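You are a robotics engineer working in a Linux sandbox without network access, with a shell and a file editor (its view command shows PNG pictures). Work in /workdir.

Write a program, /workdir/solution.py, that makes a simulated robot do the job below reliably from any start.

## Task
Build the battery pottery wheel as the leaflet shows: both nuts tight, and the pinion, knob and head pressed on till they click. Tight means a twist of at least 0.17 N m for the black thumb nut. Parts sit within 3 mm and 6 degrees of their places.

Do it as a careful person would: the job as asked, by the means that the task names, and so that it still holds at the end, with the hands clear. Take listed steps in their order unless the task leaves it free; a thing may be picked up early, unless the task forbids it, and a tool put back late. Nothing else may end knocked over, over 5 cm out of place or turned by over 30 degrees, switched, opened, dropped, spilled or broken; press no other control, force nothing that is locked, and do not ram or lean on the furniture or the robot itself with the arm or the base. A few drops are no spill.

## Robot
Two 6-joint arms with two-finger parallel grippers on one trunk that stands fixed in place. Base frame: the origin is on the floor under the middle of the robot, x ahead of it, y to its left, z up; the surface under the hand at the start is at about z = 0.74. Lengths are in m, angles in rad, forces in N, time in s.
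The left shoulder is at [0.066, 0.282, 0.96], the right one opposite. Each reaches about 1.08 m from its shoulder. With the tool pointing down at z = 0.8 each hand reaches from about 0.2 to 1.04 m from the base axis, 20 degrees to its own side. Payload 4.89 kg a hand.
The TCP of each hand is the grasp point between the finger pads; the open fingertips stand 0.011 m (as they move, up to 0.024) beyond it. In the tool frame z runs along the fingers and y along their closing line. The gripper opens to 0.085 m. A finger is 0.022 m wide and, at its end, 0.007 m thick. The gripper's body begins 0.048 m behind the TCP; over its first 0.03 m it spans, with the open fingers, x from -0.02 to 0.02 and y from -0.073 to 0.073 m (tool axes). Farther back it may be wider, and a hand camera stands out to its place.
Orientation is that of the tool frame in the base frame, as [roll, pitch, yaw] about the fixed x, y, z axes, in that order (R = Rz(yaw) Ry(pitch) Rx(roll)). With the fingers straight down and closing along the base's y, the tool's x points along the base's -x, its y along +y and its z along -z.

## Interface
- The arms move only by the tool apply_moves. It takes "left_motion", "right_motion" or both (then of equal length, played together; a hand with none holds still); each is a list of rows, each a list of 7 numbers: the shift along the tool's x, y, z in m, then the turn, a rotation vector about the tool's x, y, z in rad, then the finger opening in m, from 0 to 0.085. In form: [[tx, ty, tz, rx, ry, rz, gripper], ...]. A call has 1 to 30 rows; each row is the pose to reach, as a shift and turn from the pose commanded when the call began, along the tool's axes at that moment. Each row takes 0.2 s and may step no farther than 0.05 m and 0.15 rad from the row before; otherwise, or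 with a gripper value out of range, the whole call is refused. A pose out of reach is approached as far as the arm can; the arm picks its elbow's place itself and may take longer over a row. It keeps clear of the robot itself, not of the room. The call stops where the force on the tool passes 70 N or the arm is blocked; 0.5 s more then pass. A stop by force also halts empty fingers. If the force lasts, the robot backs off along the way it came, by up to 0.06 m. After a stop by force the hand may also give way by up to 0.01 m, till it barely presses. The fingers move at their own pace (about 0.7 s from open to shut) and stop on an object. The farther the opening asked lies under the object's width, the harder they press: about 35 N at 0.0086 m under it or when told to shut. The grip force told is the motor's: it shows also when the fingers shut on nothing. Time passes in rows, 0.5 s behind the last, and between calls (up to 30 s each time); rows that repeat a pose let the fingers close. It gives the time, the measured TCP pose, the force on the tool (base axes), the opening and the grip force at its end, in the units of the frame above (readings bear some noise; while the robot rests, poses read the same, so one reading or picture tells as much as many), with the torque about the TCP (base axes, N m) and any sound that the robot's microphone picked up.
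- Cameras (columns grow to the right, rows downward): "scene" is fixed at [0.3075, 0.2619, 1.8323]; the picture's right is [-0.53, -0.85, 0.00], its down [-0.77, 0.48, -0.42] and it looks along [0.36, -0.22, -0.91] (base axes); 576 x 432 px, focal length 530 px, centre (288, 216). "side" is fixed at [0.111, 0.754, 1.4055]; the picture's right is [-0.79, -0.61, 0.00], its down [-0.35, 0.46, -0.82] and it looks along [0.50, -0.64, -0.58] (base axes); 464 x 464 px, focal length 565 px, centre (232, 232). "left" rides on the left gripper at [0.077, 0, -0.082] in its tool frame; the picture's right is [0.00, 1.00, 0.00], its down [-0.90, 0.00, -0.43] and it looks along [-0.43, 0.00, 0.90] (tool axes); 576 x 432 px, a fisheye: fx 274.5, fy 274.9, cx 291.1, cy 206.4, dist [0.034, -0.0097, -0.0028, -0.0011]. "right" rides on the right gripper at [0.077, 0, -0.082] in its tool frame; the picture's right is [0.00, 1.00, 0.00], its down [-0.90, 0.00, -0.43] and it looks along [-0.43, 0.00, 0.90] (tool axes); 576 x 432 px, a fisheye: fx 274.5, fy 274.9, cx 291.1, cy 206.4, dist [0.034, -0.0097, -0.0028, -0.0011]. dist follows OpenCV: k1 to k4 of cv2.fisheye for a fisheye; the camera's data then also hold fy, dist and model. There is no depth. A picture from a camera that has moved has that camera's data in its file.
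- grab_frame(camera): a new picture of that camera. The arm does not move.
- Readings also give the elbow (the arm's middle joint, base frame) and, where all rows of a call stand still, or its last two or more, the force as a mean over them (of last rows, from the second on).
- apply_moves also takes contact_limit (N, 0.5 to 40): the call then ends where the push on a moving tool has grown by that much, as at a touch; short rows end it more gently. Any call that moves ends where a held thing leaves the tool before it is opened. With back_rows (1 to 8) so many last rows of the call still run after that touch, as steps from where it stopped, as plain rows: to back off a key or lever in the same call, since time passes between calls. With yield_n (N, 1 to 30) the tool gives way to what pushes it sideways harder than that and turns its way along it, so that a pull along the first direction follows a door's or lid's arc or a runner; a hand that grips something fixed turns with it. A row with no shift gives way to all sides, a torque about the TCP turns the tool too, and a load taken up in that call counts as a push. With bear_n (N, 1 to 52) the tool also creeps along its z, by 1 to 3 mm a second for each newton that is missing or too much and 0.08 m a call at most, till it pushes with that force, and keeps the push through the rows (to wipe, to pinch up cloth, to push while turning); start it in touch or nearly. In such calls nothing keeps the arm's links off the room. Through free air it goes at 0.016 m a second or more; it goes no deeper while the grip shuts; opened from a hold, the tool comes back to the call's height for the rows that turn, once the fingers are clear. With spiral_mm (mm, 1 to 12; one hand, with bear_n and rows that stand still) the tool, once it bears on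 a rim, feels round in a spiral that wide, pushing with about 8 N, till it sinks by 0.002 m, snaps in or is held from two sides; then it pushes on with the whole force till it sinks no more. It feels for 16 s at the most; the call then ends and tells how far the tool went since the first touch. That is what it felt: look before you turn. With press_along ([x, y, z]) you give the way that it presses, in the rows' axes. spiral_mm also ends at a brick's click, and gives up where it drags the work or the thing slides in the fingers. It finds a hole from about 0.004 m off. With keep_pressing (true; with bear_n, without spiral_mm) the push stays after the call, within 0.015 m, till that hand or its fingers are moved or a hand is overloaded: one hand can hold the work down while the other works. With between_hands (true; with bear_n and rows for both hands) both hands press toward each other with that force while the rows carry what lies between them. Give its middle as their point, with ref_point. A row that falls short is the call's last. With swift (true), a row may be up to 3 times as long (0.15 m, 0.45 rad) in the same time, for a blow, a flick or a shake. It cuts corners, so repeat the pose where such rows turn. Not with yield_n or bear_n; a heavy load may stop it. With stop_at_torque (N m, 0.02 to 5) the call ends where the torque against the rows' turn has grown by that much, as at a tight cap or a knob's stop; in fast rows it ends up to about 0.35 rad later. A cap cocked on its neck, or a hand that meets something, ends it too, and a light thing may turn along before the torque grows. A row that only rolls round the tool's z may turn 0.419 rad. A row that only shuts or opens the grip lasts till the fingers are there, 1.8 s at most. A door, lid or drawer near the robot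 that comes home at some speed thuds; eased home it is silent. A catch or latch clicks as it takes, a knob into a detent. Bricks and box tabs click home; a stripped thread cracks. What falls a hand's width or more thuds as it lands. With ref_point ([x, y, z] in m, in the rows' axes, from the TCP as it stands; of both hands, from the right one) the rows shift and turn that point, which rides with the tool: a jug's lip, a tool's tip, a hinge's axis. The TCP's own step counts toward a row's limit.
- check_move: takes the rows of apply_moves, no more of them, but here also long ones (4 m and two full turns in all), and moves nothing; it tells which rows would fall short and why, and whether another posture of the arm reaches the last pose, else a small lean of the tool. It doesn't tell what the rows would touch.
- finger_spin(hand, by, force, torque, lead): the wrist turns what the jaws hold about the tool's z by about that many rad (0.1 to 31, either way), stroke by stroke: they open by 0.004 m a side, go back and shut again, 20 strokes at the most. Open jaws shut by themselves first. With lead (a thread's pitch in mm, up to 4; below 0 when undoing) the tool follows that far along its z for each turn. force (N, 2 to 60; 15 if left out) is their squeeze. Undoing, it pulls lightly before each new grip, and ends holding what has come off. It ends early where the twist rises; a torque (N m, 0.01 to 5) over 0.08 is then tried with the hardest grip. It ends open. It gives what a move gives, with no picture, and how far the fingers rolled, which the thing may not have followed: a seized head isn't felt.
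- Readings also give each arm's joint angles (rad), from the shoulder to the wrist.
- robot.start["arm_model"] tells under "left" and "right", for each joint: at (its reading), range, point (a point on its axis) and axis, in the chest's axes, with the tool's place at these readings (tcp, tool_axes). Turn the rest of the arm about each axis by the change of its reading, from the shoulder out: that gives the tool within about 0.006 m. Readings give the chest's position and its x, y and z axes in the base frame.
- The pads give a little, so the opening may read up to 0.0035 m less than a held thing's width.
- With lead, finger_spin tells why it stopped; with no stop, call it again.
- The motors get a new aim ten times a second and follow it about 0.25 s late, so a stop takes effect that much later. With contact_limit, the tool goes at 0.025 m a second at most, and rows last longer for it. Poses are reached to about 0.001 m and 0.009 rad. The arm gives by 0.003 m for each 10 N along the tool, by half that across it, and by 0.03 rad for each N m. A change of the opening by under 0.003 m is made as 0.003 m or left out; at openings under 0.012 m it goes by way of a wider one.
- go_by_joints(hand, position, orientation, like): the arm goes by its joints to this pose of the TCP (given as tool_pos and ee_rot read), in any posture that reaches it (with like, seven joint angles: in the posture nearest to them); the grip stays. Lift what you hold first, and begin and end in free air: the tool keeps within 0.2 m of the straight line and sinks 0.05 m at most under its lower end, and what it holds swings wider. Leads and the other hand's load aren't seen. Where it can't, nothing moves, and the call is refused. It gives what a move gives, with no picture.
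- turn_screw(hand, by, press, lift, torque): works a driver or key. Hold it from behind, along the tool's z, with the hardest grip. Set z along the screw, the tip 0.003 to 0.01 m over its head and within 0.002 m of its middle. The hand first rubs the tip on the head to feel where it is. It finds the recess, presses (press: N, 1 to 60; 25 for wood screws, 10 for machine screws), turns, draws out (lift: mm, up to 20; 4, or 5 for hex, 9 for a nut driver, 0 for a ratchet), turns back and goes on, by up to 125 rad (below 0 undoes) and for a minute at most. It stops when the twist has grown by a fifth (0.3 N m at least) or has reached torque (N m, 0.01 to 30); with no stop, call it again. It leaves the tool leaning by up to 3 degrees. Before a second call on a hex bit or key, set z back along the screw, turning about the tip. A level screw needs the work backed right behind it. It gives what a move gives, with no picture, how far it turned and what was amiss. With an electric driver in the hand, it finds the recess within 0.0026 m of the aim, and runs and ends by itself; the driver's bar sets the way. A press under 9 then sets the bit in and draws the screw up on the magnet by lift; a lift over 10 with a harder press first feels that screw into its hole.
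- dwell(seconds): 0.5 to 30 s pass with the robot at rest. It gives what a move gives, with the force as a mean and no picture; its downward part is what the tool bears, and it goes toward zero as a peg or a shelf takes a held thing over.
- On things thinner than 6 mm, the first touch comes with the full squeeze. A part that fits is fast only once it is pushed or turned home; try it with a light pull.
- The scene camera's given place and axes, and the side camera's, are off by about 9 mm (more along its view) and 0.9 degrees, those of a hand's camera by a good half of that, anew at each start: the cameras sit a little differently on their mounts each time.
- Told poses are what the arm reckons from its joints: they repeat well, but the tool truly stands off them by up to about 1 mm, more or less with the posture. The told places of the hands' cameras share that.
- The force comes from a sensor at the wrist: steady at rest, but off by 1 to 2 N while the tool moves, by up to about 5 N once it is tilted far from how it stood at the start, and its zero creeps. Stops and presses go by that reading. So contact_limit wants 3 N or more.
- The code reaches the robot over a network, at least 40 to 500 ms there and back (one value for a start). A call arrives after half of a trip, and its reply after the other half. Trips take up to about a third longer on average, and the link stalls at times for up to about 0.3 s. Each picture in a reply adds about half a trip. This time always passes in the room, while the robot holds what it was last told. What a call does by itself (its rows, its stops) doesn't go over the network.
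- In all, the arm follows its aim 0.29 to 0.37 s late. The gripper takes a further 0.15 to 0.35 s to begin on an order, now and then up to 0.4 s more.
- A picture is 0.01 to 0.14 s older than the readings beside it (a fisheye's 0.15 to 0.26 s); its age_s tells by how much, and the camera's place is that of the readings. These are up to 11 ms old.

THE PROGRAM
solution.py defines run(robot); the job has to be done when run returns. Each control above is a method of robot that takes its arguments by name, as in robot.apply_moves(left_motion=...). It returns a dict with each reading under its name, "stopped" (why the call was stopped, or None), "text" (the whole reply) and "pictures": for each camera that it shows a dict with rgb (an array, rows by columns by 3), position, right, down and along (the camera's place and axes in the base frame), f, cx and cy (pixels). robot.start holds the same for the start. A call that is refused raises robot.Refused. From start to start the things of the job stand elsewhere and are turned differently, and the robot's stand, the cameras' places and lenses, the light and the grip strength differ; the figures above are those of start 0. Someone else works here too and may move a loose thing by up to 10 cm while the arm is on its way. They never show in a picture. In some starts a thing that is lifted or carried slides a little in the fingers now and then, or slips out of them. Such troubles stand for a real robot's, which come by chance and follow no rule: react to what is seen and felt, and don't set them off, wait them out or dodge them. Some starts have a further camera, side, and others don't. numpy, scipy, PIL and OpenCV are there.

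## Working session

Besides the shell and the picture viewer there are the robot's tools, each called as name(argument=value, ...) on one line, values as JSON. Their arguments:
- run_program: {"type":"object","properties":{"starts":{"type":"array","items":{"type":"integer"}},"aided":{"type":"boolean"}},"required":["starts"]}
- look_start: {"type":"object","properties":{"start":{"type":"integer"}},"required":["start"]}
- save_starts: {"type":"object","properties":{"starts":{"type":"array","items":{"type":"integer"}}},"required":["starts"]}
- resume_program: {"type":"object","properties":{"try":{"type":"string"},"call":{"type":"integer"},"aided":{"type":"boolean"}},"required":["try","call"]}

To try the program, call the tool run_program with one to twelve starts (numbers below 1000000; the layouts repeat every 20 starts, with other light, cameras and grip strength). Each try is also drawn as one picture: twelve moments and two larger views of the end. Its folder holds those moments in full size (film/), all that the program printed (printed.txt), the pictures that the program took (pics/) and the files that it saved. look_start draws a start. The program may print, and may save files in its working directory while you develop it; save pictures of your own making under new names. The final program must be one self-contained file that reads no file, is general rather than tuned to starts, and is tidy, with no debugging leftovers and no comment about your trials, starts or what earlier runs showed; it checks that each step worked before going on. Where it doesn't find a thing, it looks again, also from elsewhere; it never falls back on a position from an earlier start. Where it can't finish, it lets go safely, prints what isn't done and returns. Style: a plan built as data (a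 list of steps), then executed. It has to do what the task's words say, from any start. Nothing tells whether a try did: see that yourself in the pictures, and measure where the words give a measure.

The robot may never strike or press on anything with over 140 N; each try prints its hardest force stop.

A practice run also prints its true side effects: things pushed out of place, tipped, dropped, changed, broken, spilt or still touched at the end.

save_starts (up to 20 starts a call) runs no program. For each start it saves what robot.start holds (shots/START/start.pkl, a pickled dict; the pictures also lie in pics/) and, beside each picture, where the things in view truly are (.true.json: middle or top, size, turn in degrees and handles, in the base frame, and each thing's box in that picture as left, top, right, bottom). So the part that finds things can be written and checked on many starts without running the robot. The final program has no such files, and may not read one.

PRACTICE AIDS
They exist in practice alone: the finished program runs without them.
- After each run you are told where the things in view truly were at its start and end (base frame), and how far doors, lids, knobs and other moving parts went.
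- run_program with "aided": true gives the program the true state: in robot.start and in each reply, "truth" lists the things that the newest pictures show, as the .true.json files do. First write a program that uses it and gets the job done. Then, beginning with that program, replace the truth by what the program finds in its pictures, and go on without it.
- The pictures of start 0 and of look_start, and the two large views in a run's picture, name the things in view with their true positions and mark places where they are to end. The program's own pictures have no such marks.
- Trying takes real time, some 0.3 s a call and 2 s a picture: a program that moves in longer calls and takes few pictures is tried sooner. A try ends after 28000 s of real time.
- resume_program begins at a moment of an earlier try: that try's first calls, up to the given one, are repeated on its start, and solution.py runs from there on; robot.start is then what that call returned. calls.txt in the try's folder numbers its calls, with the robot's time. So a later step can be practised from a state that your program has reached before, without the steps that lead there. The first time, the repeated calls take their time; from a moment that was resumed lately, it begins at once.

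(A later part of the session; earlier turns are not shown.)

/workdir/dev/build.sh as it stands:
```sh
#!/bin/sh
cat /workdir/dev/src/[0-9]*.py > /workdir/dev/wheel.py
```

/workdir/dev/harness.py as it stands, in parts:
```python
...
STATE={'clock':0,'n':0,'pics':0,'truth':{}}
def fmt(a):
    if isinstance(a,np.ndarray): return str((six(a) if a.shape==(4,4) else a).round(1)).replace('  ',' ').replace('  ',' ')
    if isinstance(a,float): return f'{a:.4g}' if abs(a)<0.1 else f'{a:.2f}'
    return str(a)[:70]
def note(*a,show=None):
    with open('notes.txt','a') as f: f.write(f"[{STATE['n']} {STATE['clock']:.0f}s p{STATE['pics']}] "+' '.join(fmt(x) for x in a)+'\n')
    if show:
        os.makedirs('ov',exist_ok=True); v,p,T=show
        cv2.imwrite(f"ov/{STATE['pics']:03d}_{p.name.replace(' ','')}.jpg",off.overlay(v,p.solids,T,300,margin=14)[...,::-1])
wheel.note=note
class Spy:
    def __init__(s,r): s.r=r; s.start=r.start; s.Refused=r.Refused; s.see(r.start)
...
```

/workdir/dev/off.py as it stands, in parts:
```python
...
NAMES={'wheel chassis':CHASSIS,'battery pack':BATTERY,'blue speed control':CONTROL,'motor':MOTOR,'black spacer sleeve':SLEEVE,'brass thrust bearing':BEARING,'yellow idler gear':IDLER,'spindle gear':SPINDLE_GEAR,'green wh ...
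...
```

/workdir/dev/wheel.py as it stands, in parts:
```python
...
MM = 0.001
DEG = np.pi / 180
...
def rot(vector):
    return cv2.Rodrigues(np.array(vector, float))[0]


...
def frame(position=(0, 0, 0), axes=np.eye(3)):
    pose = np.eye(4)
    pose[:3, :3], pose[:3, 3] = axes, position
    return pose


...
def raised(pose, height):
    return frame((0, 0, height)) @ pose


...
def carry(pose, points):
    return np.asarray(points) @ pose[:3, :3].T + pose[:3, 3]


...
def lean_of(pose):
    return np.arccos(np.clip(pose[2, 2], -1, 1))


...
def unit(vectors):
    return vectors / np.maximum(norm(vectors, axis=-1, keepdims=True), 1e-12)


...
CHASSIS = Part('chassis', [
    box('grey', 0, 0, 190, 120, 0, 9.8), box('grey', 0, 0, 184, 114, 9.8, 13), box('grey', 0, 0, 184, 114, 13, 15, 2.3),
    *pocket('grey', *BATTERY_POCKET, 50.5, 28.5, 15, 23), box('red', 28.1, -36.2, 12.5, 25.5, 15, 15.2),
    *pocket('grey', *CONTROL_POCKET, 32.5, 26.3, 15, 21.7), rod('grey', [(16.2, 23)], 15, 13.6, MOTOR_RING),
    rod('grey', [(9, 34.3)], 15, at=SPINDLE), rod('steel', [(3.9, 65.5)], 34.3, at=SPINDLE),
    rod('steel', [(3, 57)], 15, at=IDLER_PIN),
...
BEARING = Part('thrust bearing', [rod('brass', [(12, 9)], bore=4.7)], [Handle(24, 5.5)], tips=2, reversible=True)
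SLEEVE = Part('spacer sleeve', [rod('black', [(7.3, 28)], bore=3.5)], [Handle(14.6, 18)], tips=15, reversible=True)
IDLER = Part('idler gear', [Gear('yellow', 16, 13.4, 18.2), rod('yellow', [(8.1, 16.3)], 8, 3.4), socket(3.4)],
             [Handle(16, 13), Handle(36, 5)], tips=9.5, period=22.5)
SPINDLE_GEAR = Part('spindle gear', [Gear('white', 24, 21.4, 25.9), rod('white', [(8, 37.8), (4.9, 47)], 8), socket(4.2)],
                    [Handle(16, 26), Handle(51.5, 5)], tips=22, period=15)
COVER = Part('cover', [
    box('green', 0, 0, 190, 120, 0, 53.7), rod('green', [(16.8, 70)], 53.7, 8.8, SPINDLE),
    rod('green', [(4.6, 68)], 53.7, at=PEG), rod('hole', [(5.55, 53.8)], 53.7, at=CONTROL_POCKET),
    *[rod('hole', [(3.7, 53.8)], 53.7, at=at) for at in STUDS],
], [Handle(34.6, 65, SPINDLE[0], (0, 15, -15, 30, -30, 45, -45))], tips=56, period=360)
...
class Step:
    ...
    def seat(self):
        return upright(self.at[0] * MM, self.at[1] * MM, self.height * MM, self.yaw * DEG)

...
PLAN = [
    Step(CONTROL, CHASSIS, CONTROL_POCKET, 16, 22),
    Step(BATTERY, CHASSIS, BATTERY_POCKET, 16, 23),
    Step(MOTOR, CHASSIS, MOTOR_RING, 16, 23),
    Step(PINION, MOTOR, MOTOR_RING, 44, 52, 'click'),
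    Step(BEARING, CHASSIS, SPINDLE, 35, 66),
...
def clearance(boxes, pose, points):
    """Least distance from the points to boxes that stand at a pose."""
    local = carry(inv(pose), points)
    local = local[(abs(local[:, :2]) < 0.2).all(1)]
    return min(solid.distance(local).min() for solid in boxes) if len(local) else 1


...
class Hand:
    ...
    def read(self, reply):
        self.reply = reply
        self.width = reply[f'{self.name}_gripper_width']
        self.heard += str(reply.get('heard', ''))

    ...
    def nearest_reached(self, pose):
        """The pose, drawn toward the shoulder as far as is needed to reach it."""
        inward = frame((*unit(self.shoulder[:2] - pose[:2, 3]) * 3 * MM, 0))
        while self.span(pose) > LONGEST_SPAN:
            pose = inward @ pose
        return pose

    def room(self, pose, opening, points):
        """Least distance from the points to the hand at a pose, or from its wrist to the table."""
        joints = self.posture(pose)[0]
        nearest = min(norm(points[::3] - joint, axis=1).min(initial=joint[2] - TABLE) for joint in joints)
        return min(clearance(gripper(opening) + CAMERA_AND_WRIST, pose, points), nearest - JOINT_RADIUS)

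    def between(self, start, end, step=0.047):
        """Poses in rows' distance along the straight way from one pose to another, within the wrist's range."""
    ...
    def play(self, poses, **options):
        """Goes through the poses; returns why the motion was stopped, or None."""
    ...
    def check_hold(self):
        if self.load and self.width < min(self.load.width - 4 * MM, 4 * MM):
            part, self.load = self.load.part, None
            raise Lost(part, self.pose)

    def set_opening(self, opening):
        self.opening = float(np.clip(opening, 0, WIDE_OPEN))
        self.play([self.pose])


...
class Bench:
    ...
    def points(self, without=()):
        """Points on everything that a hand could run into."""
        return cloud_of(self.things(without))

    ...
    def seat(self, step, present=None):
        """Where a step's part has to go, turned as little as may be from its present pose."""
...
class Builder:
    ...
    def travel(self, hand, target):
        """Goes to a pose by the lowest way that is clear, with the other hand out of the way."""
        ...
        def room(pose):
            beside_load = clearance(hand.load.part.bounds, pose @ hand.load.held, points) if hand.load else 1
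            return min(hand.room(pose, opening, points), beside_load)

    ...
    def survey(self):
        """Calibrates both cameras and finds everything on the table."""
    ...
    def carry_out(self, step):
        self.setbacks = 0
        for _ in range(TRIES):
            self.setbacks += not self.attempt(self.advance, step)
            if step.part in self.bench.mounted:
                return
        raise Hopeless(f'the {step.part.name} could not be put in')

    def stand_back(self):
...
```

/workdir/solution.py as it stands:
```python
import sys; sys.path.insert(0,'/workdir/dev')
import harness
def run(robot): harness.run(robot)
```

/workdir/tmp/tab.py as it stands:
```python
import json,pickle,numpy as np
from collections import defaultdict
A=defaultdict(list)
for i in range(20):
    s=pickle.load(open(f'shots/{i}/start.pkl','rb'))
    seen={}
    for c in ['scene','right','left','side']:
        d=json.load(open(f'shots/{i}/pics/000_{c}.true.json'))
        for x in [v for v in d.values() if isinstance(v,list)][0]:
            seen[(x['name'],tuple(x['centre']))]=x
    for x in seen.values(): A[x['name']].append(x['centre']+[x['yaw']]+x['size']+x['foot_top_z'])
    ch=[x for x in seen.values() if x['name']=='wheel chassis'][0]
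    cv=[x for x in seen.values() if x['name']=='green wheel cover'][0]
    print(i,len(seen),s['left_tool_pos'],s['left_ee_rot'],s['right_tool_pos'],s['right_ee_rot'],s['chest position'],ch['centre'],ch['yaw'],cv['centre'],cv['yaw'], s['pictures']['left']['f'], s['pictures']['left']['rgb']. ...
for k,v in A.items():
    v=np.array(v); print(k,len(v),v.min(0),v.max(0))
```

```bash
cd /workdir; cat dev/src/70_*
```

```text
# ---------------------------------------------------------------- doing the job

TRIES = 10
CARRY_HEIGHT = 0.08         # over the table; clears every loose part
NUT_TORQUE = 0.24
NUT_RUN = 38                # rad that a nut turns from the top of its stud until it is tight
WIDE_REACHES = (6, 4, 2.5, 1.5, 1, 1)


class Builder:
    def __init__(self, robot):
        self.robot = robot
        self.hands = [Hand(robot, name) for name in ('left', 'right')]
        self.bench = Bench()
        self.setbacks = 0       # in the present step

    # Moving about.

    def travel(self, hand, target):
        """Goes to a pose by the lowest way that is clear, with the other hand out of the way."""
        for other in self.hands:
            if other is not hand and target is not hand.rest and apart(other.pose, other.rest) > 0.02:
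                self.travel(other, other.rest)
        points, ends, opening = self.bench.points(), (hand.pose, target), max(hand.opening, hand.width)
        leaning = max(pose[2, 2] for pose in ends) > -np.cos(20 * DEG)

        def way_at(height):
            corners = [raised(pose, height - pose[2, 3]) for pose in ends]
            corners[1:1] = [plumb(corner) for corner in corners if leaning]
            corners = [hand.nearest_reached(corner) for corner in corners]
            return corners, corners[:1] + [pose for a, b in zip(corners, corners[1:]) for pose in hand.between(a, b, 0.015)]

        def room(pose):
            beside_load = clearance(hand.load.part.bounds, pose @ hand.load.held, points) if hand.load else 1
            return min(hand.room(pose, opening, points), beside_load)

        def underside(pose):
            under_load = over_table(hand.load.part.bounds, pose @ hand.load.held) if hand.load else 1
            return min(over_table(gripper(opening) + CAMERA_AND_WRIST, pose), under_load)

        lowest, best = max(pose[2, 3] for pose in ends), (-np.inf, None)
        if leaning or apart(*ends) > 0.015:
            lowest += max(0, CARRY_HEIGHT - min(map(underside, way_at(lowest)[1])))
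        for height in lowest + np.arange(0, 0.2, 0.02):
            corners, way = way_at(height)
            best = max(best, (min(map(room, way)), corners), key=lambda choice: choice[0])
            if best[0] > 15 * MM:
                break
        stops = [*best[1], target]
        hand.go(*[stop for stop, before in zip(stops, [hand.pose] + stops) if norm(stop - before) > 1e-6] or [target],
                step=0.028 if hand.load else 0.047)

    def look_from(self, hand, pose):
        """A view from a pose, or from as near to it as the hand can safely come."""
        points, pose = self.bench.points(), hand.nearest_reached(pose)
        while hand.room(pose, hand.opening, points) < 15 * MM and pose[2, 3] < TABLE + 0.35:
            pose = hand.nearest_reached(raised(pose, 0.02))
        self.travel(hand, pose)
        return hand.look()

    # Looking.

    def sweep(self, hand, shift=0.0):
        """Views of a hand's half of the table from high up."""
        hand.opening = WIDE_OPEN
        return [self.look_from(hand, frame((x - shift, (y - 2 * shift) * hand.side, 1.04), tool_axes(5 * shift)))
                for x, y in ((0.57, 0.4), (0.78, 0.4), (0.78, 0.12), (0.57, 0.12))]

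    def inspect(self, point, distance):
        """Views of a point from three sides."""
        hand = min(self.hands, key=lambda hand: norm(hand.shoulder - point) + 0.1 * (apart(hand.pose, hand.rest) < 0.02))
        hand.opening = WIDE_OPEN
        return [self.look_from(hand, backed(frame(point, tool_axes(hand.outward(point) + turn * DEG)), distance))
                for turn in (-85, 0, 85)]

    def calibrate(self, hand, views):
        """Finds how the hand's camera sits on its mount, with further views of the chassis from three sides."""
        middle = raised(self.bench.loose[CHASSIS], 15 * MM)[:3, 3]
        for turn, lean in ((-75, -10), (0, 20), (75, 0)):
            axes = tool_axes(hand.outward(middle) + turn * DEG, lean * DEG)
            views.append(self.look_from(hand, frame(middle - axes @ [-0.018, 0, 0.117], axes)))
        pose, support = fit(views, [(CHASSIS.solids, self.bench.loose[CHASSIS])], [0.01, 0.01, MM, 0, 0, 0.1],
                            reaches=(10, 8, 6, 4, 3, 2, 1.5, 1, 1), mount_spread=[0.005, 0.005, 0.01, 0.012, 0.012, 0.012])
        note('calibrated', hand.name, support, inv(views[0].told) @ views[0].pose, pose[2, 3] - TABLE)
        if support < 0.4:
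            raise Trouble('the chassis did not stay where it was seen')
        error = pose[2, 3] - TABLE
        hand.mount, hand.height_error = inv(views[0].told) @ views[0].pose, hand.height_error + error
        hand.pose, self.bench.loose[CHASSIS] = raised(hand.pose, -error), raised(pose, -error)
        for view in views:
            view.pose = raised(view.pose, -error)

    def survey(self):
        """Calibrates both cameras and finds everything on the table."""
        bench, views = self.bench, []
        for hand in self.hands:
            for attempt in range(3):
                own = self.sweep(hand, 0.03 * attempt)
                bench.table = table_outline(views + own)
                bench.loose.pop(CHASSIS, None)
                bench.find_standing(own, [part for part in (CHASSIS, LEAFLET) if part not in bench.loose])
                if CHASSIS in bench.loose and self.attempt(self.calibrate, hand, own):
                    break
            else:
                raise Hopeless('the chassis was not found')
            views += own
        bench.table = table_outline(views)
        bench.loose.pop(LEAFLET, None)
        bench.find_standing(views, [LEAFLET])
        for _ in range(2):
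            bench.find_standing(views, bench.missing())
        self.attempt(self.track_down, views)

    def track_down(self, views, near=None):
        """Takes a close look at each trace of a missing part that the views show."""
        bench = self.bench
        bench.forget_gone(views)
        if CHASSIS not in bench.loose:
            bench.find_standing(views, [CHASSIS])
        for part in bench.missing() if CHASSIS in bench.loose else ():
            for rating, pose in bench.traces(views, part, 5, near, 0.2)[:2] if part not in bench.loose else ():
                if rating > SURE / 10 and part not in bench.loose:
                    point = carry(pose, part.core)
                    bench.identify(self.inspect(point, 0.085 + part.radius), part, point[:2])

    def search(self, wanted):
        """Looks all over the table and on the wheel, if need be from several places, until the wanted things are known."""
        bench = self.bench
        for attempt in range(4):
            if not set(wanted) & set(bench.missing()):
                return
            if attempt == 1 and CHASSIS in bench.loose:
                middle = bench.loose[CHASSIS][:3, 3]
                self.track_down(self.inspect(middle, 0.17), middle[:2])
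            else:
                self.track_down([view for hand in self.hands for view in self.sweep(hand, 0.02 * attempt)])
        for part in set(wanted) & set(bench.missing()):
            raise Hopeless(f'the {part.name} was not found')

    # Handling.

    def take(self, part, way):
        """Looks at a part from close by, grips it and measures how it sits in the fingers."""
        bench, hand, known = self.bench, way.hand, self.bench.loose[part]
        hand.opening = way.width + FINGER_ROOM
        self.travel(hand, hand.nearest_reached(clear_of(part, known, way.pick, way.width)))
        view = hand.look()
        rating, pose = bench.sight([view], part, 0.005, reaches=WIDE_REACHES)
        note('see ' + part.name, rating, inv(known) @ pose, show=(view, part, pose))
        if rating < SURE / 2 ** self.setbacks:
            raise Lost(part, bench.loose.pop(part))
        shift = pose @ inv(known) if part.keyed else frame(carry(pose, part.core) - carry(known, part.core))
        grip = shift @ way.pick
        del bench.loose[part]
        hand.move(backed(clear_of(part, pose, grip, way.width), -HOVER / 2), grip, contact_limit=6)
        if norm((hand.measured - grip)[:3, 3]) > 2.5 * MM:
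            raise Lost(part, pose)
        hand.set_opening(0)
        if abs(hand.width - way.width) > 3.5 * MM:
            raise Lost(part, pose)
        view = hand.look()
        pose, support = fit([view], [(part.solids, pose)], freedom(part, pose, MM, 0.03), bench.around(part, pose))
        hand.load = Load(part, inv(hand.pose) @ pose, hand.width, grip if standing(known) else way.place)
        note('held', support, hand.width, hand.load.held, show=(view, part, pose))

    def release(self, hand):
        load, hand.load = hand.load, None
        hand.set_opening(load.width + FINGER_ROOM)
        hand.withdraw(clear_of(load.part, hand.measured @ load.held, hand.measured, load.width))

    def put_down(self, hand):
        """Puts the held part on the table."""
        part = hand.load.part
        self.travel(hand, hand.nearest_reached(raised(hand.load.place, 25 * MM)))
        hand.move(raised(hand.load.place, 15 * MM), raised(hand.load.place, -10 * MM), contact_limit=5)
        pose = hand.measured @ hand.load.held
        note('put down', pose)
        self.release(hand)
        if lean_of(pose) > 45 * DEG:
            raise Lost(part, pose)
        self.bench.loose[part] = upright(*pose[:2, 3], TABLE, yaw_of(pose))

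    def follow_slide(self, hand, view):
        """Measures whether the held part has slid down in the fingers, and allows for that."""
        part, pose = hand.load.part, hand.pose @ hand.load.held
        others = self.bench.around(part, pose)
        colour_match(view, part, pose, others)
        fits = [fit([view], [(part.solids, raised(pose, -slide * MM))], [0, 0, 0.003, 0, 0, 0], others) for slide in (0, 3, 6)]
        found, support = max(fits, key=lambda result: result[1])
        note('load', *[x for f, s in fits for x in (s, (f[2, 3] - pose[2, 3]) * 1000)], show=(view, part, found))
        if found[2, 3] < pose[2, 3] - 1.5 * MM and support > 0.12:
            hand.load.held = inv(hand.pose) @ found

    # Putting a part in.

    def way_to_seat(self, step, source):
        points, seat = self.bench.points([step.part]), self.bench.seat(step)
        return cheapest(upright_way(hand, step.part, source, seat, step.rise, lean, points)
                        for hand in self.hands for lean in step.leans)

    def line_up(self, hand, step, place):
        """Brings the held part over its seat; gives the seat as it is measured from there."""
        bench, load, views = self.bench, hand.load, []
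        for aside in (step.part.radius + 5 * MM, 0):
            over = raised(bench.seat(step, place @ load.held), step.rise + 20 * MM * (aside > 0)) @ inv(load.held)
            self.travel(hand, hand.nearest_reached(frame(-aside * plumb(over)[:3, 0]) @ over))
            views.append(hand.look())
            self.follow_slide(hand, views[-1])
            views[-1].screens.append((step.part.solids, hand.pose @ load.held))
            if not bench.sight_wheel(views):
                raise Lost(CHASSIS, bench.loose.pop(CHASSIS))
        if step.onto is not CHASSIS:
            pose = bench.pose_of(step.onto)
            pose = fit(views, [(step.onto.solids, pose)], freedom(step.onto, pose, 0.3 * MM, 0.005), bench.around(step.onto, pose))[0]
            note('onto', inv(bench.pose_of(step.onto)) @ pose)
            bench.mounted[step.onto] = inv(bench.loose[CHASSIS]) @ pose
        seat = bench.seat(step, hand.pose @ load.held)
        hand.go(raised(seat, step.rise - GAP / 2) @ inv(load.held))
        return seat

    def lower(self, hand, step, seat):
        """Lowers the held part onto its seat and, if it catches on something, works it in."""
        def height():
            return (hand.measured @ hand.load.held)[2, 3] - seat[2, 3]

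        def twist():
            turns = np.array([1, 2, 1, 0, -1, -2, -1, 0]) * step.part.period * DEG / 4 if step.part.period <= 90 else np.array([1, 0, -1, 0]) * 2 * DEG
            axis = frame(seat[:3, 3])
            hand.bear([axis @ upright(0, 0, 0, turn) @ inv(axis) @ hand.pose for turn in turns], 6)

        if not hand.move(raised(seat, -6 * MM) @ inv(hand.load.held), contact_limit=8, step=3 * MM):
            raise Trouble(f'the {step.part.name} met nothing in its place')
        note('down', inv(seat) @ hand.measured @ hand.load.held)
        remedies = [lambda: hand.bear([hand.pose] * 4, 12), lambda: self.follow_slide(hand, hand.look()),
                    twist if step.part.period else None, lambda: hand.bear([hand.pose] * 3, 12, spiral_mm=3)]
        for remedy in filter(None, remedies):
            if height() > step.slack:
                remedy()
                note('felt', inv(seat) @ hand.measured @ hand.load.held)
        if height() > step.slack:
            hand.withdraw(raised(hand.measured, step.rise - height()))
            raise Trouble(f'the {step.part.name} did not go in')

    def click(self, hand, part, seat):
        """Presses a part on until it clicks: in the grip, and if that slips, with the fingertips."""
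        if 'snap' not in hand.heard:
            hand.bear([hand.pose] * 6, 22)
        note('pressed', hand.heard)
        self.release(hand)
        if 'snap' not in hand.heard:
            axes = hand.pose[:3, :3]
            corner = (-11 * MM * np.sign(np.round(axes[2, 0], 1)), 0, tip_reach(0))
            touch = frame(carry(seat, (0, 0, part.height)) - axes @ corner, axes)
            hand.set_opening(0)
            hand.move(raised(touch, 10 * MM), raised(touch, -3 * MM), contact_limit=6)
            for force in (20, 30, 40):
                if 'snap' not in hand.heard:
                    hand.bear([hand.pose] * 6, force)
                    note('pressed', force, hand.heard)
            hand.withdraw(raised(touch, HOVER))
            hand.set_opening(part.handles[0].width * MM + FINGER_ROOM)
        if 'snap' not in hand.heard:
            raise Lost(part, seat)

    def spin(self, hand, turn):
        """Turns a nut by the fingers; gives how far they rolled."""
        hand.read(self.robot.finger_spin(hand=hand.name, by=turn, force=20, lead=float(np.sign(turn)),
                                         torque=NUT_TORQUE if turn > 0 else 2 * NUT_TORQUE))
        hand.pose = hand.measured
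        note('spun', hand.reply['fingers rolled'], hand.reply['stopped'], hand.width, hand.reply[f'{hand.name}_finger_force'])
        return abs(float(hand.reply['fingers rolled']))

    def tighten(self, hand, part, seat):
        """Runs a nut down its stud and tightens it."""
        width, hand.load, rolled = hand.load.width, None, 0
        while rolled < 2 * NUT_RUN:
            rolled += self.spin(hand, 25)
            if hand.reply['stopped']:
                break
        tight = 'torque asked for' in hand.reply['text'] and rolled > 0.65 * NUT_RUN
        hand.opening = hand.width
        hand.withdraw(clear_of(part, seat, hand.pose, width))
        if not tight:
            raise Lost(part, seat)

    def unscrew(self, hand):
        """Takes the gripped nut off its stud."""
        load, hand.load = hand.load, None
        for _ in range(4):
            self.spin(hand, -25)
            if hand.width < load.width + 2 * MM:
                hand.load = load
                return
        hand.opening = hand.width
        raise Hopeless('a nut is stuck on its stud')

    def finish(self, hand, step, seat):
        """Takes the held part from over its seat into it, lets go and checks that it is there."""
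        bench, part = self.bench, step.part
        hand.heard = ''
        self.lower(hand, step, seat)
        if step.finish == 'set':
            self.release(hand)
        else:
            {'click': self.click, 'tighten': self.tighten}[step.finish](hand, part, seat)
        view = hand.look()
        bench.mounted[part] = inv(bench.loose[CHASSIS]) @ seat
        if not bench.sight_wheel([view]):
            if step.finish == 'set':
                del bench.mounted[part]
            raise Lost(CHASSIS, bench.loose.pop(CHASSIS))
        pose = bench.pose_of(part)
        colour_match(view, part, pose, bench.around(part, pose))
        rating, pose = bench.sight([view], part, 0.002)
        support = fit([view], [(part.solids, pose)], freedom(part, pose, 0.002), bench.around(part, pose), reaches=(1,))[1]
        note('placed', rating, support, inv(bench.pose_of(part)) @ pose, show=(view, part, pose))
        if bench.lined_up(step, pose, 2.5 * MM, DEG):
            bench.mounted[part] = inv(bench.loose[CHASSIS]) @ pose
        elif step.finish == 'set':
            del bench.mounted[part]
            raise Lost(part, seat)

    def restand(self, step, on_stud):
        """Stands a part up at a place from which a hand can take it to its seat."""
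        bench, part, source = self.bench, step.part, self.bench.loose[step.part]

        def suits(pose):
            return lean_of(pose) > 45 * DEG or self.way_to_seat(step, upright(*pose[:2, 3], TABLE, yaw_of(pose))).cost < np.inf

        choices = ([(0, part.handles[0].width * MM, hold) for hold in grips(part, np.eye(4), 0)] if on_stud
                   else holds(part, source))
        way = way_to_table(self.hands, part, source, choices, bench.spots(part, source), bench.points([part]), suits)
        if way.cost == np.inf:
            raise Hopeless(f'no hand can take the {part.name} to its place')
        note('relay', part.name, way.hand.name, way.width, np.degrees(np.arccos(-way.pick[2, 2])), np.degrees(np.arccos(-way.place[2, 2])), way.place[:3, 3] * 1000)
        self.take(part, way)
        way.hand.load.place = way.place
        if on_stud:
            self.unscrew(way.hand)
        self.put_down(way.hand)

    def pull_wheel(self, seat):
        """Draws the wheel a little nearer, by the cover's boss or by a pillar."""
        bench, chassis = self.bench, self.bench.loose[CHASSIS]
        handles = ([(COVER, bench.pose_of(COVER))] if COVER in bench.mounted else
                   [(PILLAR, chassis @ frame((x * MM, y * MM, 0))) for x, y in STUDS])
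        others, points = bench.points([CHASSIS, *bench.mounted]), bench.points([COVER] * (COVER in bench.mounted))
        hand = min(self.hands, key=lambda hand: norm(hand.shoulder - seat[:3, 3]))
        for turn in (0, 25, -25, 50, -50):
            shift = frame(rot([0, 0, hand.outward(seat[:3, 3]) + turn * DEG]) @ (-0.03, 0, 0))
            way = cheapest(upright_way(hand, part, pose, pose, 0, lean, points) for part, pose in handles for lean in LEANS)
            if way.cost < np.inf and clearance(CHASSIS.bounds, shift @ chassis, others) > 4 * MM:
                hand.opening = way.width + FINGER_ROOM
                self.travel(hand, hand.nearest_reached(backed(way.pick, 0.055)))
                if not bench.sight_wheel([hand.look()]):
                    raise Lost(CHASSIS, bench.loose.pop(CHASSIS))
                grip = bench.loose[CHASSIS] @ inv(chassis) @ way.pick
                hand.go(backed(grip, 0.045), grip, contact_limit=6)
                hand.set_opening(0)
                hand.move(shift @ grip, contact_limit=15)
                bench.loose[CHASSIS] = frame((*(hand.measured - grip)[:2, 3], 0)) @ bench.loose[CHASSIS]
                hand.set_opening(way.width + FINGER_ROOM)
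                hand.withdraw(backed(hand.pose, 0.055))
                if not bench.sight_wheel([hand.look()]):
                    raise Lost(CHASSIS, bench.loose.pop(CHASSIS))
                return
        raise Hopeless('the wheel stands out of reach')

    def advance(self, step):
        """Does whatever comes next toward a step."""
        bench, part = self.bench, step.part
        self.search([CHASSIS, part])
        source = bench.loose[part]
        seat = bench.seat(step, source)
        height = source[2, 3] - seat[2, 3]
        entered = bench.lined_up(step, source, 4 * MM, 20 * DEG) and -4 * MM < height < step.rise
        if entered:
            bench.loose[part] = raised(seat, height)
        there = self.way_to_seat(step, seat)
        if entered and step.finish == 'set' and height < step.slack and bench.lined_up(step, source, 2.5 * MM, 6 * DEG):
            del bench.loose[part]
            bench.mounted[part] = inv(bench.loose[CHASSIS]) @ seat
        elif there.cost == np.inf:
            self.pull_wheel(seat)
        elif entered and (step.finish == 'click' or step.finish == 'set' and self.setbacks % 2):
            there.pick = raised(there.place, height)
            self.take(part, there)
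            self.finish(there.hand, step, seat)
        elif not standing(source) or (way := self.way_to_seat(step, source)).cost == np.inf:
            self.restand(step, entered and step.finish == 'tighten')
        else:
            note('way', part.name, way.hand.name, way.cost, np.arccos(-way.pick[2, 2]))
            self.take(part, way)
            self.finish(way.hand, step, self.line_up(way.hand, step, way.place))

    # Troubles.

    def free_hands(self):
        """Puts down what the hands hold and draws them back from the work."""
        for hand in self.hands:
            if hand.load:
                self.put_down(hand)
            elif hand.opening == 0 or hand.pose[2, 3] < TABLE + 0.15:
                hand.set_opening(max(hand.opening, hand.width + FINGER_ROOM))
                hand.withdraw(backed(hand.measured, 0.05))

    def attempt(self, action, *arguments):
        """Tries an action. After a trouble, frees the hands and looks for what went astray."""
        troubles = []
        while len(troubles) < 4:
            try:
                if not troubles:
                    action(*arguments)
                    return True
                self.free_hands()
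                lost = [trouble for trouble in troubles if isinstance(trouble, Lost)]
                for near in [trouble.near for trouble in lost[-1:]]:
                    self.track_down(self.inspect(np.array([*near, TABLE]), 0.2), near)
                return False
            except Trouble as trouble:
                note('TROUBLE', trouble)
                troubles.append(trouble)
        raise Hopeless(str(troubles[-1]))

    def carry_out(self, step):
        self.setbacks = 0
        for _ in range(TRIES):
            self.setbacks += not self.attempt(self.advance, step)
            if step.part in self.bench.mounted:
                return
        raise Hopeless(f'the {step.part.name} could not be put in')

    def stand_back(self):
        try:
            self.free_hands()
            for hand in self.hands:
                self.travel(hand, hand.rest)
        except (Trouble, self.robot.Refused) as reason:
            print(f'The hands could not be cleared: {reason}')


def run(robot):
    builder = Builder(robot)
    try:
        builder.survey()
        for step in PLAN:
            builder.carry_out(step)
    except (Hopeless, Trouble, robot.Refused) as reason:
        left = [step.part.name for step in PLAN if step.part not in builder.bench.mounted]
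        print(f'Stopped: {reason}. Not put in: {", ".join(left)}.')
    else:
        print('The pottery wheel is built.')
    builder.stand_back()
```

```bash
cd /workdir; ls runs | tail -8; ls runs/011_start0; cat dev/tab.py; cat tmp/ed.py; grep -h "left the tool" runs/*/calls.log | cut -c1-260; grep -h TROUBLE runs/009*/notes.txt runs/011*/notes.txt | head -30
```

```text
009_start7
009_start8
009_start9
010_start9
011_start0
011_start2
011_start5
011_start9
calls.log
calls.txt
film
film.png
notes.txt
ov
pics
printed.txt
solution.py
views.pkl
import sys,re,glob,collections
import numpy as np
def parse(run):
    steps=[];cur=None
    for l in open(f'{run}/notes.txt'):
        m=re.match(r'\[(\d+) (\d+)s p(\d+)\] +(.*)',l)
        if not m: continue
        t=m[4]; nums=[float(x) for x in re.findall(r'-?\d+\.?\d*(?:e-?\d+)?',t.replace('load3','loadx'))]
        if t.startswith('way '):
            cur={'part':re.match(r'way (.*) (left|right)',t)[1],'run':run.split('start')[-1],'call':int(m[1]),'lean':nums[-1]}; steps.append(cur)
        elif cur is not None: cur.setdefault(t.split()[0],[]).append(nums); cur[t.split()[0]+'_p']=int(m[3]); cur['txt']=cur.get('txt','')+t
    return steps
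def load(pat): return [s for r in sorted(glob.glob(f'/workdir/runs/{pat}')) for s in parse(r)]
if __name__=='__main__':
    S=load(sys.argv[1])
    for key in sys.argv[2:]:
        k,idx=key.split(':'); idx=[int(i) for i in idx.split(',')]; print('--',key)
        for p in dict.fromkeys(s['part'] for s in S):
            print(f'{p[-9:]:10s}',' '.join('/'.join(f'{s[k][0][i]:.2f}'.lstrip('0') if abs(s[k][0][i])<1 and i==0 and k not in('down','truth','felt') else f'{s[k][0][i]:.1f}' for i in idx) for s in S if s['part']==p and k in s))
def sub(path,a,b,n=1):
    path=path if '/' in path else __import__('glob').glob(f'/workdir/dev/src/{path}*')[0]
    s=open(path).read(); assert s.count(a)>=1,(path,a); open(path,'w').write(s.replace(a,b) if n==0 else s.replace(a,b,n))
def between(path,a,b,new):
    path=path if '/' in path else __import__('glob').glob(f'/workdir/dev/src/{path}*')[0]
    s=open(path).read(); i=s.index(a); j=s.index(b,i) if b else len(s); open(path,'w').write(s[:i]+new+s[j:])
[262 717.1] apply_moves left {'left_motion': 11} p=[0.5812, 0.1131, 0.9219] F=[0.4, 0.2, 0.2] M=[-0.03, 0.08, 0.02] w=0.0 g=28.0 ['heard: thud', 'stopped in row 8 (left hand): the held thing left the tool; the commanded pose is now the measured one'] ['heard',
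[52 117.0] apply_moves left {'left_motion': 22} p=[0.6539, -0.0603, 0.8101] F=[0.3, 0.2, 0.3] M=[-0.03, 0.06, 0.0] w=0.0 g=28.5 ['stopped in row 22 (left hand): the held thing left the tool; the commanded pose is now the measured one'] ['stopped in row 22 (lef
[56 125.3] apply_moves left {'left_motion': 22} p=[0.6511, 0.312, 0.8739] F=[-0.5, -0.3, 0.5] M=[0.03, -0.08, -0.01] w=0.0 g=26.9 ['heard: thud', 'stopped in row 8 (left hand): the held thing left the tool; the commanded pose is now the measured one'] ['heard'
[168 319.1] apply_moves left {'left_motion': 19} p=[0.7753, 0.3051, 0.9354] F=[0.7, 0.0, -0.5] M=[0.03, 0.11, 0.0] w=0.0 g=23.3 ['stopped in row 4 (left hand): the held thing left the tool; the commanded pose is now the measured one'] ['stopped in row 4 (left 
[174 390.7] apply_moves left {'left_motion': 16} p=[0.5553, 0.0996, 0.8844] F=[0.6, 0.5, 0.4] M=[-0.08, 0.09, 0.0] w=0.0 g=25.8 ['heard: thud', 'stopped in row 15 (left hand): the held thing left the tool; the commanded pose is now the measured one'] ['heard',
[37 106.8] apply_moves left {'left_motion': 22} p=[0.6005, 0.0221, 0.8561] F=[-0.2, 0.0, 0.0] M=[-0.02, -0.03, 0.01] w=0.0 g=26.6 ['stopped in row 13 (left hand): the held thing left the tool; the commanded pose is now the measured one'] ['stopped in row 13 (l
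[242 692.6] apply_moves left {'left_motion': 16} p=[0.6269, 0.0766, 0.8711] F=[-0.7, 0.7, -0.4] M=[-0.12, -0.11, -0.01] w=0.0 g=23.2 ['heard: thud, thud', 'stopped in row 14 (left hand): the held thing left the tool; the commanded pose is now the measured one'
[95 203.6] apply_moves left {'left_motion': 15} p=[0.6309, 0.0652, 0.8761] F=[-0.2, 0.2, -0.4] M=[0.0, -0.03, 0.02] w=0.0 g=24.5 ['heard: thud', 'stopped in row 7 (left hand): the held thing left the tool; the commanded pose is now the measured one'] ['heard',
[160 276s p56] TROUBLE the speed knob is not where it should be
[101 243s p35] TROUBLE the spacer sleeve is not where it should be
[44 104s p17] TROUBLE the speed control did not go home
[56 125s p19] TROUBLE the speed control is not where it should be
[168 319s p56] TROUBLE the cover is not where it should be
[73 190s p27] TROUBLE the left hand did not get where it was sent: the arm fell short
[84 213s p29] TROUBLE the left hand did not get where it was sent: the arm fell short
[95 237s p31] TROUBLE the left hand did not get where it was sent: the arm fell short
[96 241s p31] TROUBLE the left hand did not get where it was sent: the arm fell short
[152 342s p47] TROUBLE the spacer sleeve is not where it should be
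[174 391s p55] TROUBLE the spacer sleeve is not where it should be
[37 107s p16] TROUBLE the speed control is not where it should be
[56 147s p23] TROUBLE the speed control is not where it should be
[76 190s p30] TROUBLE the speed control is not where it should be
[96 232s p37] TROUBLE the speed control is not where it should be
[116 275s p44] TROUBLE the speed control is not where it should be
[136 318s p51] TROUBLE the speed control is not where it should be
[156 361s p58] TROUBLE the speed control is not where it should be
[176 405s p65] TROUBLE the speed control is not where it should be
[196 448s p72] TROUBLE the speed control is not where it should be
[216 491s p79] TROUBLE the speed control is not where it should be
[219 635s p70] TROUBLE the thumb nut is not where it should be
[242 693s p78] TROUBLE the thumb nut is not where it should be
[289 808s p96] TROUBLE the chassis is not where it should be
[95 204s p33] TROUBLE the pinion is not where it should be
[330 930s p107] TROUBLE the guide arm is not where it should be
```

```bash
cd /workdir
python - <<'EOF'
import re
s=open('dev/harness.py').read()
s=s.replace("""def note(*a,show=None):
""","""def note(*a,show=None):
    if a[0]=='found' and STATE['n']>30:
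        p=next(q for q in ALL if q.name==a[1]); mid=wheel.carry(a[3],p.middle)
        ts=[t for t in STATE['truth'].values() if off.NAMES.get(t['name']) is p or 'nut' in t['name'] and 'nut' in p.name]
        if ts:
            t=min(ts,key=lambda t:np.linalg.norm(t['centre']-mid)); a=(*a,'lean',float(np.degrees(wheel.lean_of(a[3]))),'| err',(mid-t['centre'])*1000,'tilt',t.get('tilt'))
""")
s=s.replace("def fmt(a):","ALL=[wheel.CHASSIS,wheel.LEAFLET]+[st.part for st in wheel.PLAN]\ndef fmt(a):")
s+='''
CK={}
_attempt=wheel.Builder.attempt
def attempt(self,*a):
    b=self.bench
    CK[STATE['n']]=dict(loose={ALL.index(p):T.copy() for p,T in b.loose.items()},mounted={ALL.index(p):T.copy() for p,T in b.mounted.items()},table=b.table,
        hands=[dict(mount=h.mount,height_error=h.height_error,brackets=list(h.brackets),pose=h.pose,opening=h.opening) for h in self.hands],pics=STATE['pics'])
    pickle.dump(CK,open('ck.pkl','wb'))
    return _attempt(self,*a)
wheel.Builder.attempt=attempt
def restore(builder,run,call):
    c=pickle.load(open(f'/workdir/runs/{run}/ck.pkl','rb'))[call]; b=builder.bench
    b.loose={ALL[i]:T for i,T in c['loose'].items()}; b.mounted={ALL[i]:T for i,T in c['mounted'].items()}; b.table=c['table']
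    for h,d in zip(builder.hands,c['hands']): h.__dict__.update(d)
    STATE['n']=call; STATE['pics']=c['pics']
'''
open('dev/harness.py','w').write(s)
open('dev/exp.py','w').write('''"""Practice drops: the program lets each part go on purpose, to try its recovery."""
import harness, wheel, numpy as np
from wheel import *
from harness import note, STATE
def install(rng,share=1.0,only=None):
    done=set(); orig=Builder.line_up
    def line_up(self,hand,step,place):
        part=step.part
        if part not in done and (only is None or part.name in only):
            done.add(part)
            if rng.random()<share:
                load=hand.load
                over=raised(self.bench.seat(step,place@load.held),step.rise+20*MM)@inv(load.held)
                t=1.0 if rng.random()<0.45 else rng.uniform(0.1,0.95)
                lean=rng.choice([0,0,15,35])*DEG; a=rng.uniform(0,6.28)
                start=hand.pose; way=hand.between(start,over,0.005); tgt=way[int(t*(len(way)-1))].copy()
                tgt[2,3]=max(over[2,3],start[2,3]+0.08); tgt[:2,3]+=rng.uniform(-0.03,0.03,2)
                if part is COVER: lean=0
                tgt[:3,:3]=rot(lean*np.array([np.cos(a),np.sin(a),0]))@tgt[:3,:3]
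                pts=self.bench.points()
                while min(hand.room(tgt,load.width+0.012,pts),clearance(part.bounds,tgt@load.held,pts))<0.012: tgt=raised(tgt,0.005)
                tgt=hand.nearest_reached(tgt)
                self.travel(hand,tgt)
                note('DROP',part.name,float(t),float(lean/DEG),(tgt@load.held)[:3,3]*1000,'in chassis',(inv(self.bench.loose[CHASSIS])@tgt@load.held)[:3,3]*1000)
                hand.load=None; hand.opening=min(0.085,load.width+0.014)
                d=unit(np.r_[(over-start)[:2,3],0])*0.008
                hand.play([hand.nearest_reached(frame(d*k)@tgt) for k in (1,2,3,4)]); hand.set_opening(0)
                hand.load=load; hand.check_hold()
        return orig(self,hand,step,place)
    Builder.line_up=line_up
def steps(builder,last=None):
    for step in PLAN:
        if step.part in builder.bench.mounted: continue
        needs=[p for p in (step.onto,step.meshes,SLEEVE if step.part is IDLER else None,BEARING if step.part is SPINDLE_GEAR else None,COVER if PLAN.index(step)>8 else None) if p not in (None,CHASSIS)]
        if any(p not in builder.bench.mounted for p in needs): print('skip',step.part.name); continue
        try: builder.carry_out(step)
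        except (Hopeless,Trouble) as e: note('FAILED',step.part.name,e); print('FAILED',step.part.name,e,STATE['n'])
        if step.part.name==last: break
    builder.stand_back()
def drops(seed=0,share=1.0,only=None,last=None):
    def body(robot):
        install(np.random.default_rng([seed,int(abs(robot.start['left_tool_pos'][0])*1e4)]),share,only)
        builder=Builder(robot); builder.survey(); steps(builder,last)
    return body
def resume(run,call,last=None,**drop):
    def body(robot):
        if drop: install(np.random.default_rng(drop.pop('seed',0)),**drop)
        builder=Builder(robot); harness.restore(builder,run,call); steps(builder,last)
    return body
''')
open('solution.py','w').write('''import sys; sys.path.insert(0,'/workdir/dev')
import harness, exp
def run(robot): harness.run(robot, exp.drops(seed=1))
''')
EOF
sh dev/build.sh; cd /tmp && python -c "
import sys; sys.path.insert(0,'/workdir/dev'); import exp; print('ok')"
```

```text
ok
```

run_program(starts=[0,3,13,17], aided=true)

```text
start 0: the program ran to its end; ended at 2022 s after 731 calls; force stops 0; side effects: pw sleeve on the floor; picture: runs/012_start0/film.png
truly, at the start (base frame, m): wheel chassis middle [0.569, 0.11, 0.776], turned 97.0 degrees; battery pack middle [0.738, 0.106, 0.749], turned 12.0 degrees; blue speed control middle [0.623, 0.287, 0.77], turned -102.0 degrees; motor middle [0.7, 0.2, 0.758], turned -8.0 degrees; black spacer sleeve middle [0.476, 0.27, 0.754], turned -172.0 degrees; brass thrust bearing middle [0.606, -0.035, 0.744], turned -60.0 degrees; yellow idler gear middle [0.532, -0.098, 0.748], turned -154.0 degrees; spindle gear middle [0.624, -0.174, 0.763], turned 170.0 degrees; green wheel cover middle [0.7, 0.445, 0.775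], turned -10.0 degrees; purple slip pan middle [0.786, -0.339, 0.753], turned 98.0 degrees; teal guide post middle [0.704, 0.044, 0.771], turned -4.0 degrees; teal guide arm middle [0.542, -0.349, 0.747], turned 35.0 degrees; red pinion middle [0.648, -0.088, 0.748], turned -59.0 degrees; black thumb nut middle [0.456, -0.251, 0.746], turned 171.0 degrees; black thumb nut middle [0.582, -0.251, 0.746], turned -81.0 degrees; white speed knob middle [0.556, 0.301, 0.748], turned 132.0 degrees
truly, at the end (base frame, m): wheel chassis middle [0.569, 0.11, 0.776], turned 97.0 degrees; battery pack middle [0.604, 0.124, 0.765], turned 97.0 degrees; blue speed control middle [0.592, 0.176, 0.786], turned 97.0 degrees; motor middle [0.542, 0.134, 0.774], turned 106.0 degrees; black spacer sleeve middle [0.31, 0.033, 0.008], turned -16.0 degrees; brass thrust bearing middle [0.573, 0.076, 0.779], turned 21.0 degrees; yellow idler gear middle [0.532, -0.098, 0.748], turned -154.0 degrees; spindle gear middle [0.624, -0.174, 0.763], turned 170.0 degrees; green wheel cover middle [0.584, 0.15, 0.798], turned 81.0 degrees; purple slip pan middle [0.786, -0.339, 0.753], turned 98.0 degrees; teal guide post middle [0.704, 0.044, 0.771], turned -4.0 degrees; teal guide arm middle [0.542, -0.349, 0.747], turned 35.0 degrees; red pinion middle [0.681, -0.007, 0.75], turned 24.0 degrees; black thumb nut middle [0.456, -0.251, 0.746], turned 171.0 degrees; black thumb nut middle [0.582, -0.251, 0.746], turned -81.0 degrees; white speed knob middle [0.556, 0.301, 0.748], turned 132.0 degrees
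FAILED pinion the pinion could not be put in 487
FAILED spacer sleeve the spacer sleeve was not found 640
skip idler gear
skip spindle gear
FAILED cover the cover was not found 729
skip speed knob
skip thumb nut
skip thumb nut
skip slip pan
skip wheel head
skip guide post
skip guide arm
sim 2022.2 real 2635 cpu 540 pics 246

start 3: the program ran to its end; ended at 1707 s after 565 calls; force stops 0; side effects: none; picture: runs/012_start3/film.png
truly, at the start (base frame, m): wheel chassis middle [0.725, 0.042, 0.776], turned -93.0 degrees; battery pack middle [0.678, 0.383, 0.749], turned -9.0 degrees; blue speed control middle [0.608, 0.236, 0.77], turned 95.0 degrees; motor middle [0.763, 0.197, 0.758], turned 106.0 degrees; black spacer sleeve middle [0.655, 0.193, 0.754], turned -89.0 degrees; brass thrust bearing middle [0.874, 0.099, 0.744], turned 80.0 degrees; yellow idler gear middle [0.535, -0.045, 0.748], turned 92.0 degrees; spindle gear middle [0.688, -0.255, 0.763], turned -123.0 degrees; green wheel cover middle [0.855, 0.409, 0.775], turned 43.0 degrees; purple slip pan middle [0.802, -0.271, 0.753], turned 86.0 degrees; teal guide post middle [0.562, -0.346, 0.771], turned 97.0 degrees; teal guide arm middle [0.56, -0.131, 0.747], turned -8.0 degrees; red pinion middle [0.552, 0.311, 0.748], turned -135.0 degrees; black thumb nut middle [0.623, -0.246, 0.746], turned -5.0 degrees; black thumb nut middle [0.618, -0.071, 0.746], turned 149.0 degrees; white speed knob middle [0.522, 0.072, 0.748], turned 152.0 degrees
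truly, at the end (base frame, m): wheel chassis middle [0.725, 0.042, 0.776], turned -93.0 degrees; battery pack middle [0.689, 0.034, 0.765], turned -93.0 degrees; blue speed control middle [0.692, -0.018, 0.786], turned -94.0 degrees; motor middle [0.717, -0.148, 0.753], turned -104.0 degrees; black spacer sleeve middle [0.742, 0.038, 0.77], turned 154.0 degrees; brass thrust bearing middle [0.727, 0.077, 0.779], turned -31.0 degrees; yellow idler gear middle [0.535, -0.045, 0.748], turned 92.0 degrees; spindle gear middle [0.688, -0.255, 0.763], turned -123.0 degrees; green wheel cover middle [0.678, 0.059, 0.8], turned -99.0 degrees; purple slip pan middle [0.802, -0.271, 0.753], turned 86.0 degrees; teal guide post middle [0.562, -0.346, 0.771], turned 97.0 degrees; teal guide arm middle [0.56, -0.131, 0.747], turned -8.0 degrees; red pinion middle [0.552, 0.311, 0.748], turned -135.0 degrees; black thumb nut middle [0.623, -0.246, 0.746], turned -5.0 degrees; black thumb nut middle [0.618, -0.071, 0.746], turned 149.0 degrees; white speed knob middle [0.522, 0.072, 0.748], turned 152.0 degrees
FAILED motor the motor was not found 272
skip pinion
skip idler gear
skip spindle gear
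FAILED cover the chassis was not found 563
skip speed knob
skip thumb nut
skip thumb nut
skip slip pan
skip wheel head
skip guide post
skip guide arm
sim 1706.9 real 2203 cpu 481 pics 206

start 13: the program ran to its end; ended at 2869 s after 855 calls; force stops 0; side effects: none; picture: runs/012_start13/film.png
truly, at the start (base frame, m): wheel chassis middle [0.743, 0.019, 0.776], turned -90.0 degrees; battery pack middle [0.869, 0.102, 0.749], turned -57.0 degrees; blue speed control middle [0.621, 0.32, 0.77], turned -32.0 degrees; motor middle [0.55, 0.19, 0.758], turned 124.0 degrees; black spacer sleeve middle [0.823, -0.118, 0.754], turned -5.0 degrees; brass thrust bearing middle [0.586, -0.095, 0.744], turned -18.0 degrees; yellow idler gear middle [0.893, -0.073, 0.748], turned 172.0 degrees; spindle gear middle [0.602, -0.295, 0.763], turned 22.0 degrees; green wheel cover middle [0.766, 0.422, 0.775], turned 84.0 degrees; purple slip pan middle [0.871, -0.236, 0.753], turned 116.0 degrees; teal guide post middle [0.604, 0.038, 0.771], turned 18.0 degrees; teal guide arm middle [0.75, -0.289, 0.747], turned 158.0 degrees; red pinion middle [0.761, 0.178, 0.748], turned -40.0 degrees; black thumb nut middle [0.669, 0.164, 0.746], turned 82.0 degrees; black thumb nut middle [0.606, -0.208, 0.746], turned 22.0 degrees; white speed knob middle [0.606, 0.248, 0.748], turned -124.0 degrees
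truly, at the end (base frame, m): wheel chassis middle [0.743, 0.019, 0.776], turned -91.0 degrees; battery pack middle [0.707, 0.01, 0.765], turned -91.0 degrees; blue speed control middle [0.713, -0.042, 0.786], turned -91.0 degrees; motor middle [0.615, 0.058, 0.753], turned 13.0 degrees; black spacer sleeve middle [0.737, -0.009, 0.767], turned -45.0 degrees; brass thrust bearing middle [0.743, 0.054, 0.779], turned -66.0 degrees; yellow idler gear middle [0.893, -0.073, 0.748], turned 172.0 degrees; spindle gear middle [0.602, -0.295, 0.763], turned 22.0 degrees; green wheel cover middle [0.743, 0.019, 0.786], turned -90.0 degrees; purple slip pan middle [0.744, 0.054, 0.818], turned 172.0 degrees; teal guide post middle [0.777, -0.017, 0.836], turned -72.0 degrees; teal guide arm middle [0.767, 0.003, 0.857], turned 115.0 degrees; red pinion middle [0.761, 0.178, 0.748], turned -40.0 degrees; black thumb nut middle [0.699, 0.1, 0.811], turned 134.0 degrees; black thumb nut middle [0.671, -0.152, 0.768], turned 17.0 degrees; white speed knob middle [0.713, -0.042, 0.816], turned -169.0 degrees
FAILED motor no hand can take the motor to its place 183
skip pinion
FAILED spacer sleeve the spacer sleeve was not found 344
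skip idler gear
skip spindle gear
FAILED thumb nut the thumb nut was not found 583
skip wheel head
sim 2868.9 real 3882 cpu 1105 pics 309

start 17: the program ran to its end; ended at 1255 s after 469 calls; force stops 0; side effects: none; picture: runs/012_start17/film.png
truly, at the start (base frame, m): wheel chassis middle [0.781, 0.067, 0.776], turned -162.0 degrees; battery pack middle [0.584, 0.395, 0.749], turned -41.0 degrees; blue speed control middle [0.616, 0.335, 0.77], turned -40.0 degrees; motor middle [0.613, 0.185, 0.758], turned -25.0 degrees; black spacer sleeve middle [0.685, 0.192, 0.754], turned 106.0 degrees; brass thrust bearing middle [0.547, -0.055, 0.744], turned 75.0 degrees; yellow idler gear middle [0.63, 0.059, 0.748], turned -101.0 degrees; spindle gear middle [0.621, -0.029, 0.763], turned 10.0 degrees; green wheel cover middle [0.902, 0.382, 0.775], turned 15.0 degrees; purple slip pan middle [0.781, -0.278, 0.753], turned 85.0 degrees; teal guide post middle [0.875, -0.1, 0.771], turned -118.0 degrees; teal guide arm middle [0.688, -0.162, 0.747], turned 96.0 degrees; red pinion middle [0.785, 0.244, 0.748], turned -144.0 degrees; black thumb nut middle [0.567, -0.146, 0.746], turned 10.0 degrees; black thumb nut middle [0.79, -0.16, 0.746], turned -27.0 degrees; white speed knob middle [0.569, 0.099, 0.748], turned 130.0 degrees
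truly, at the end (base frame, m): wheel chassis middle [0.781, 0.067, 0.776], turned -162.0 degrees; battery pack middle [0.76, 0.098, 0.765], turned -162.0 degrees; blue speed control middle [0.713, 0.077, 0.786], turned -162.0 degrees; motor middle [0.789, 0.074, 0.769], turned -11.0 degrees; black spacer sleeve middle [0.76, 0.034, 0.768], turned 152.0 degrees; brass thrust bearing middle [0.814, 0.078, 0.779], turned -151.0 degrees; yellow idler gear middle [0.63, 0.059, 0.748], turned -101.0 degrees; spindle gear middle [0.621, -0.029, 0.763], turned 10.0 degrees; green wheel cover middle [0.827, 0.124, 0.799], turned -120.0 degrees; purple slip pan middle [0.781, -0.278, 0.753], turned 85.0 degrees; teal guide post middle [0.875, -0.1, 0.771], turned -118.0 degrees; teal guide arm middle [0.688, -0.162, 0.747], turned 96.0 degrees; red pinion middle [0.785, 0.244, 0.748], turned -144.0 degrees; black thumb nut middle [0.567, -0.146, 0.746], turned 10.0 degrees; black thumb nut middle [0.79, -0.16, 0.746], turned -27.0 degrees; white speed knob middle [0.569, 0.099, 0.748], turned 130.0 degrees
FAILED motor no hand can take the motor to its place 153
skip pinion
FAILED spacer sleeve the spacer sleeve was not found 377
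skip idler gear
skip spindle gear
FAILED cover the cover was not found 467
skip speed knob
skip thumb nut
skip thumb nut
skip slip pan
skip wheel head
skip guide post
skip guide arm
sim 1255.2 real 1606 cpu 324 pics 172
```

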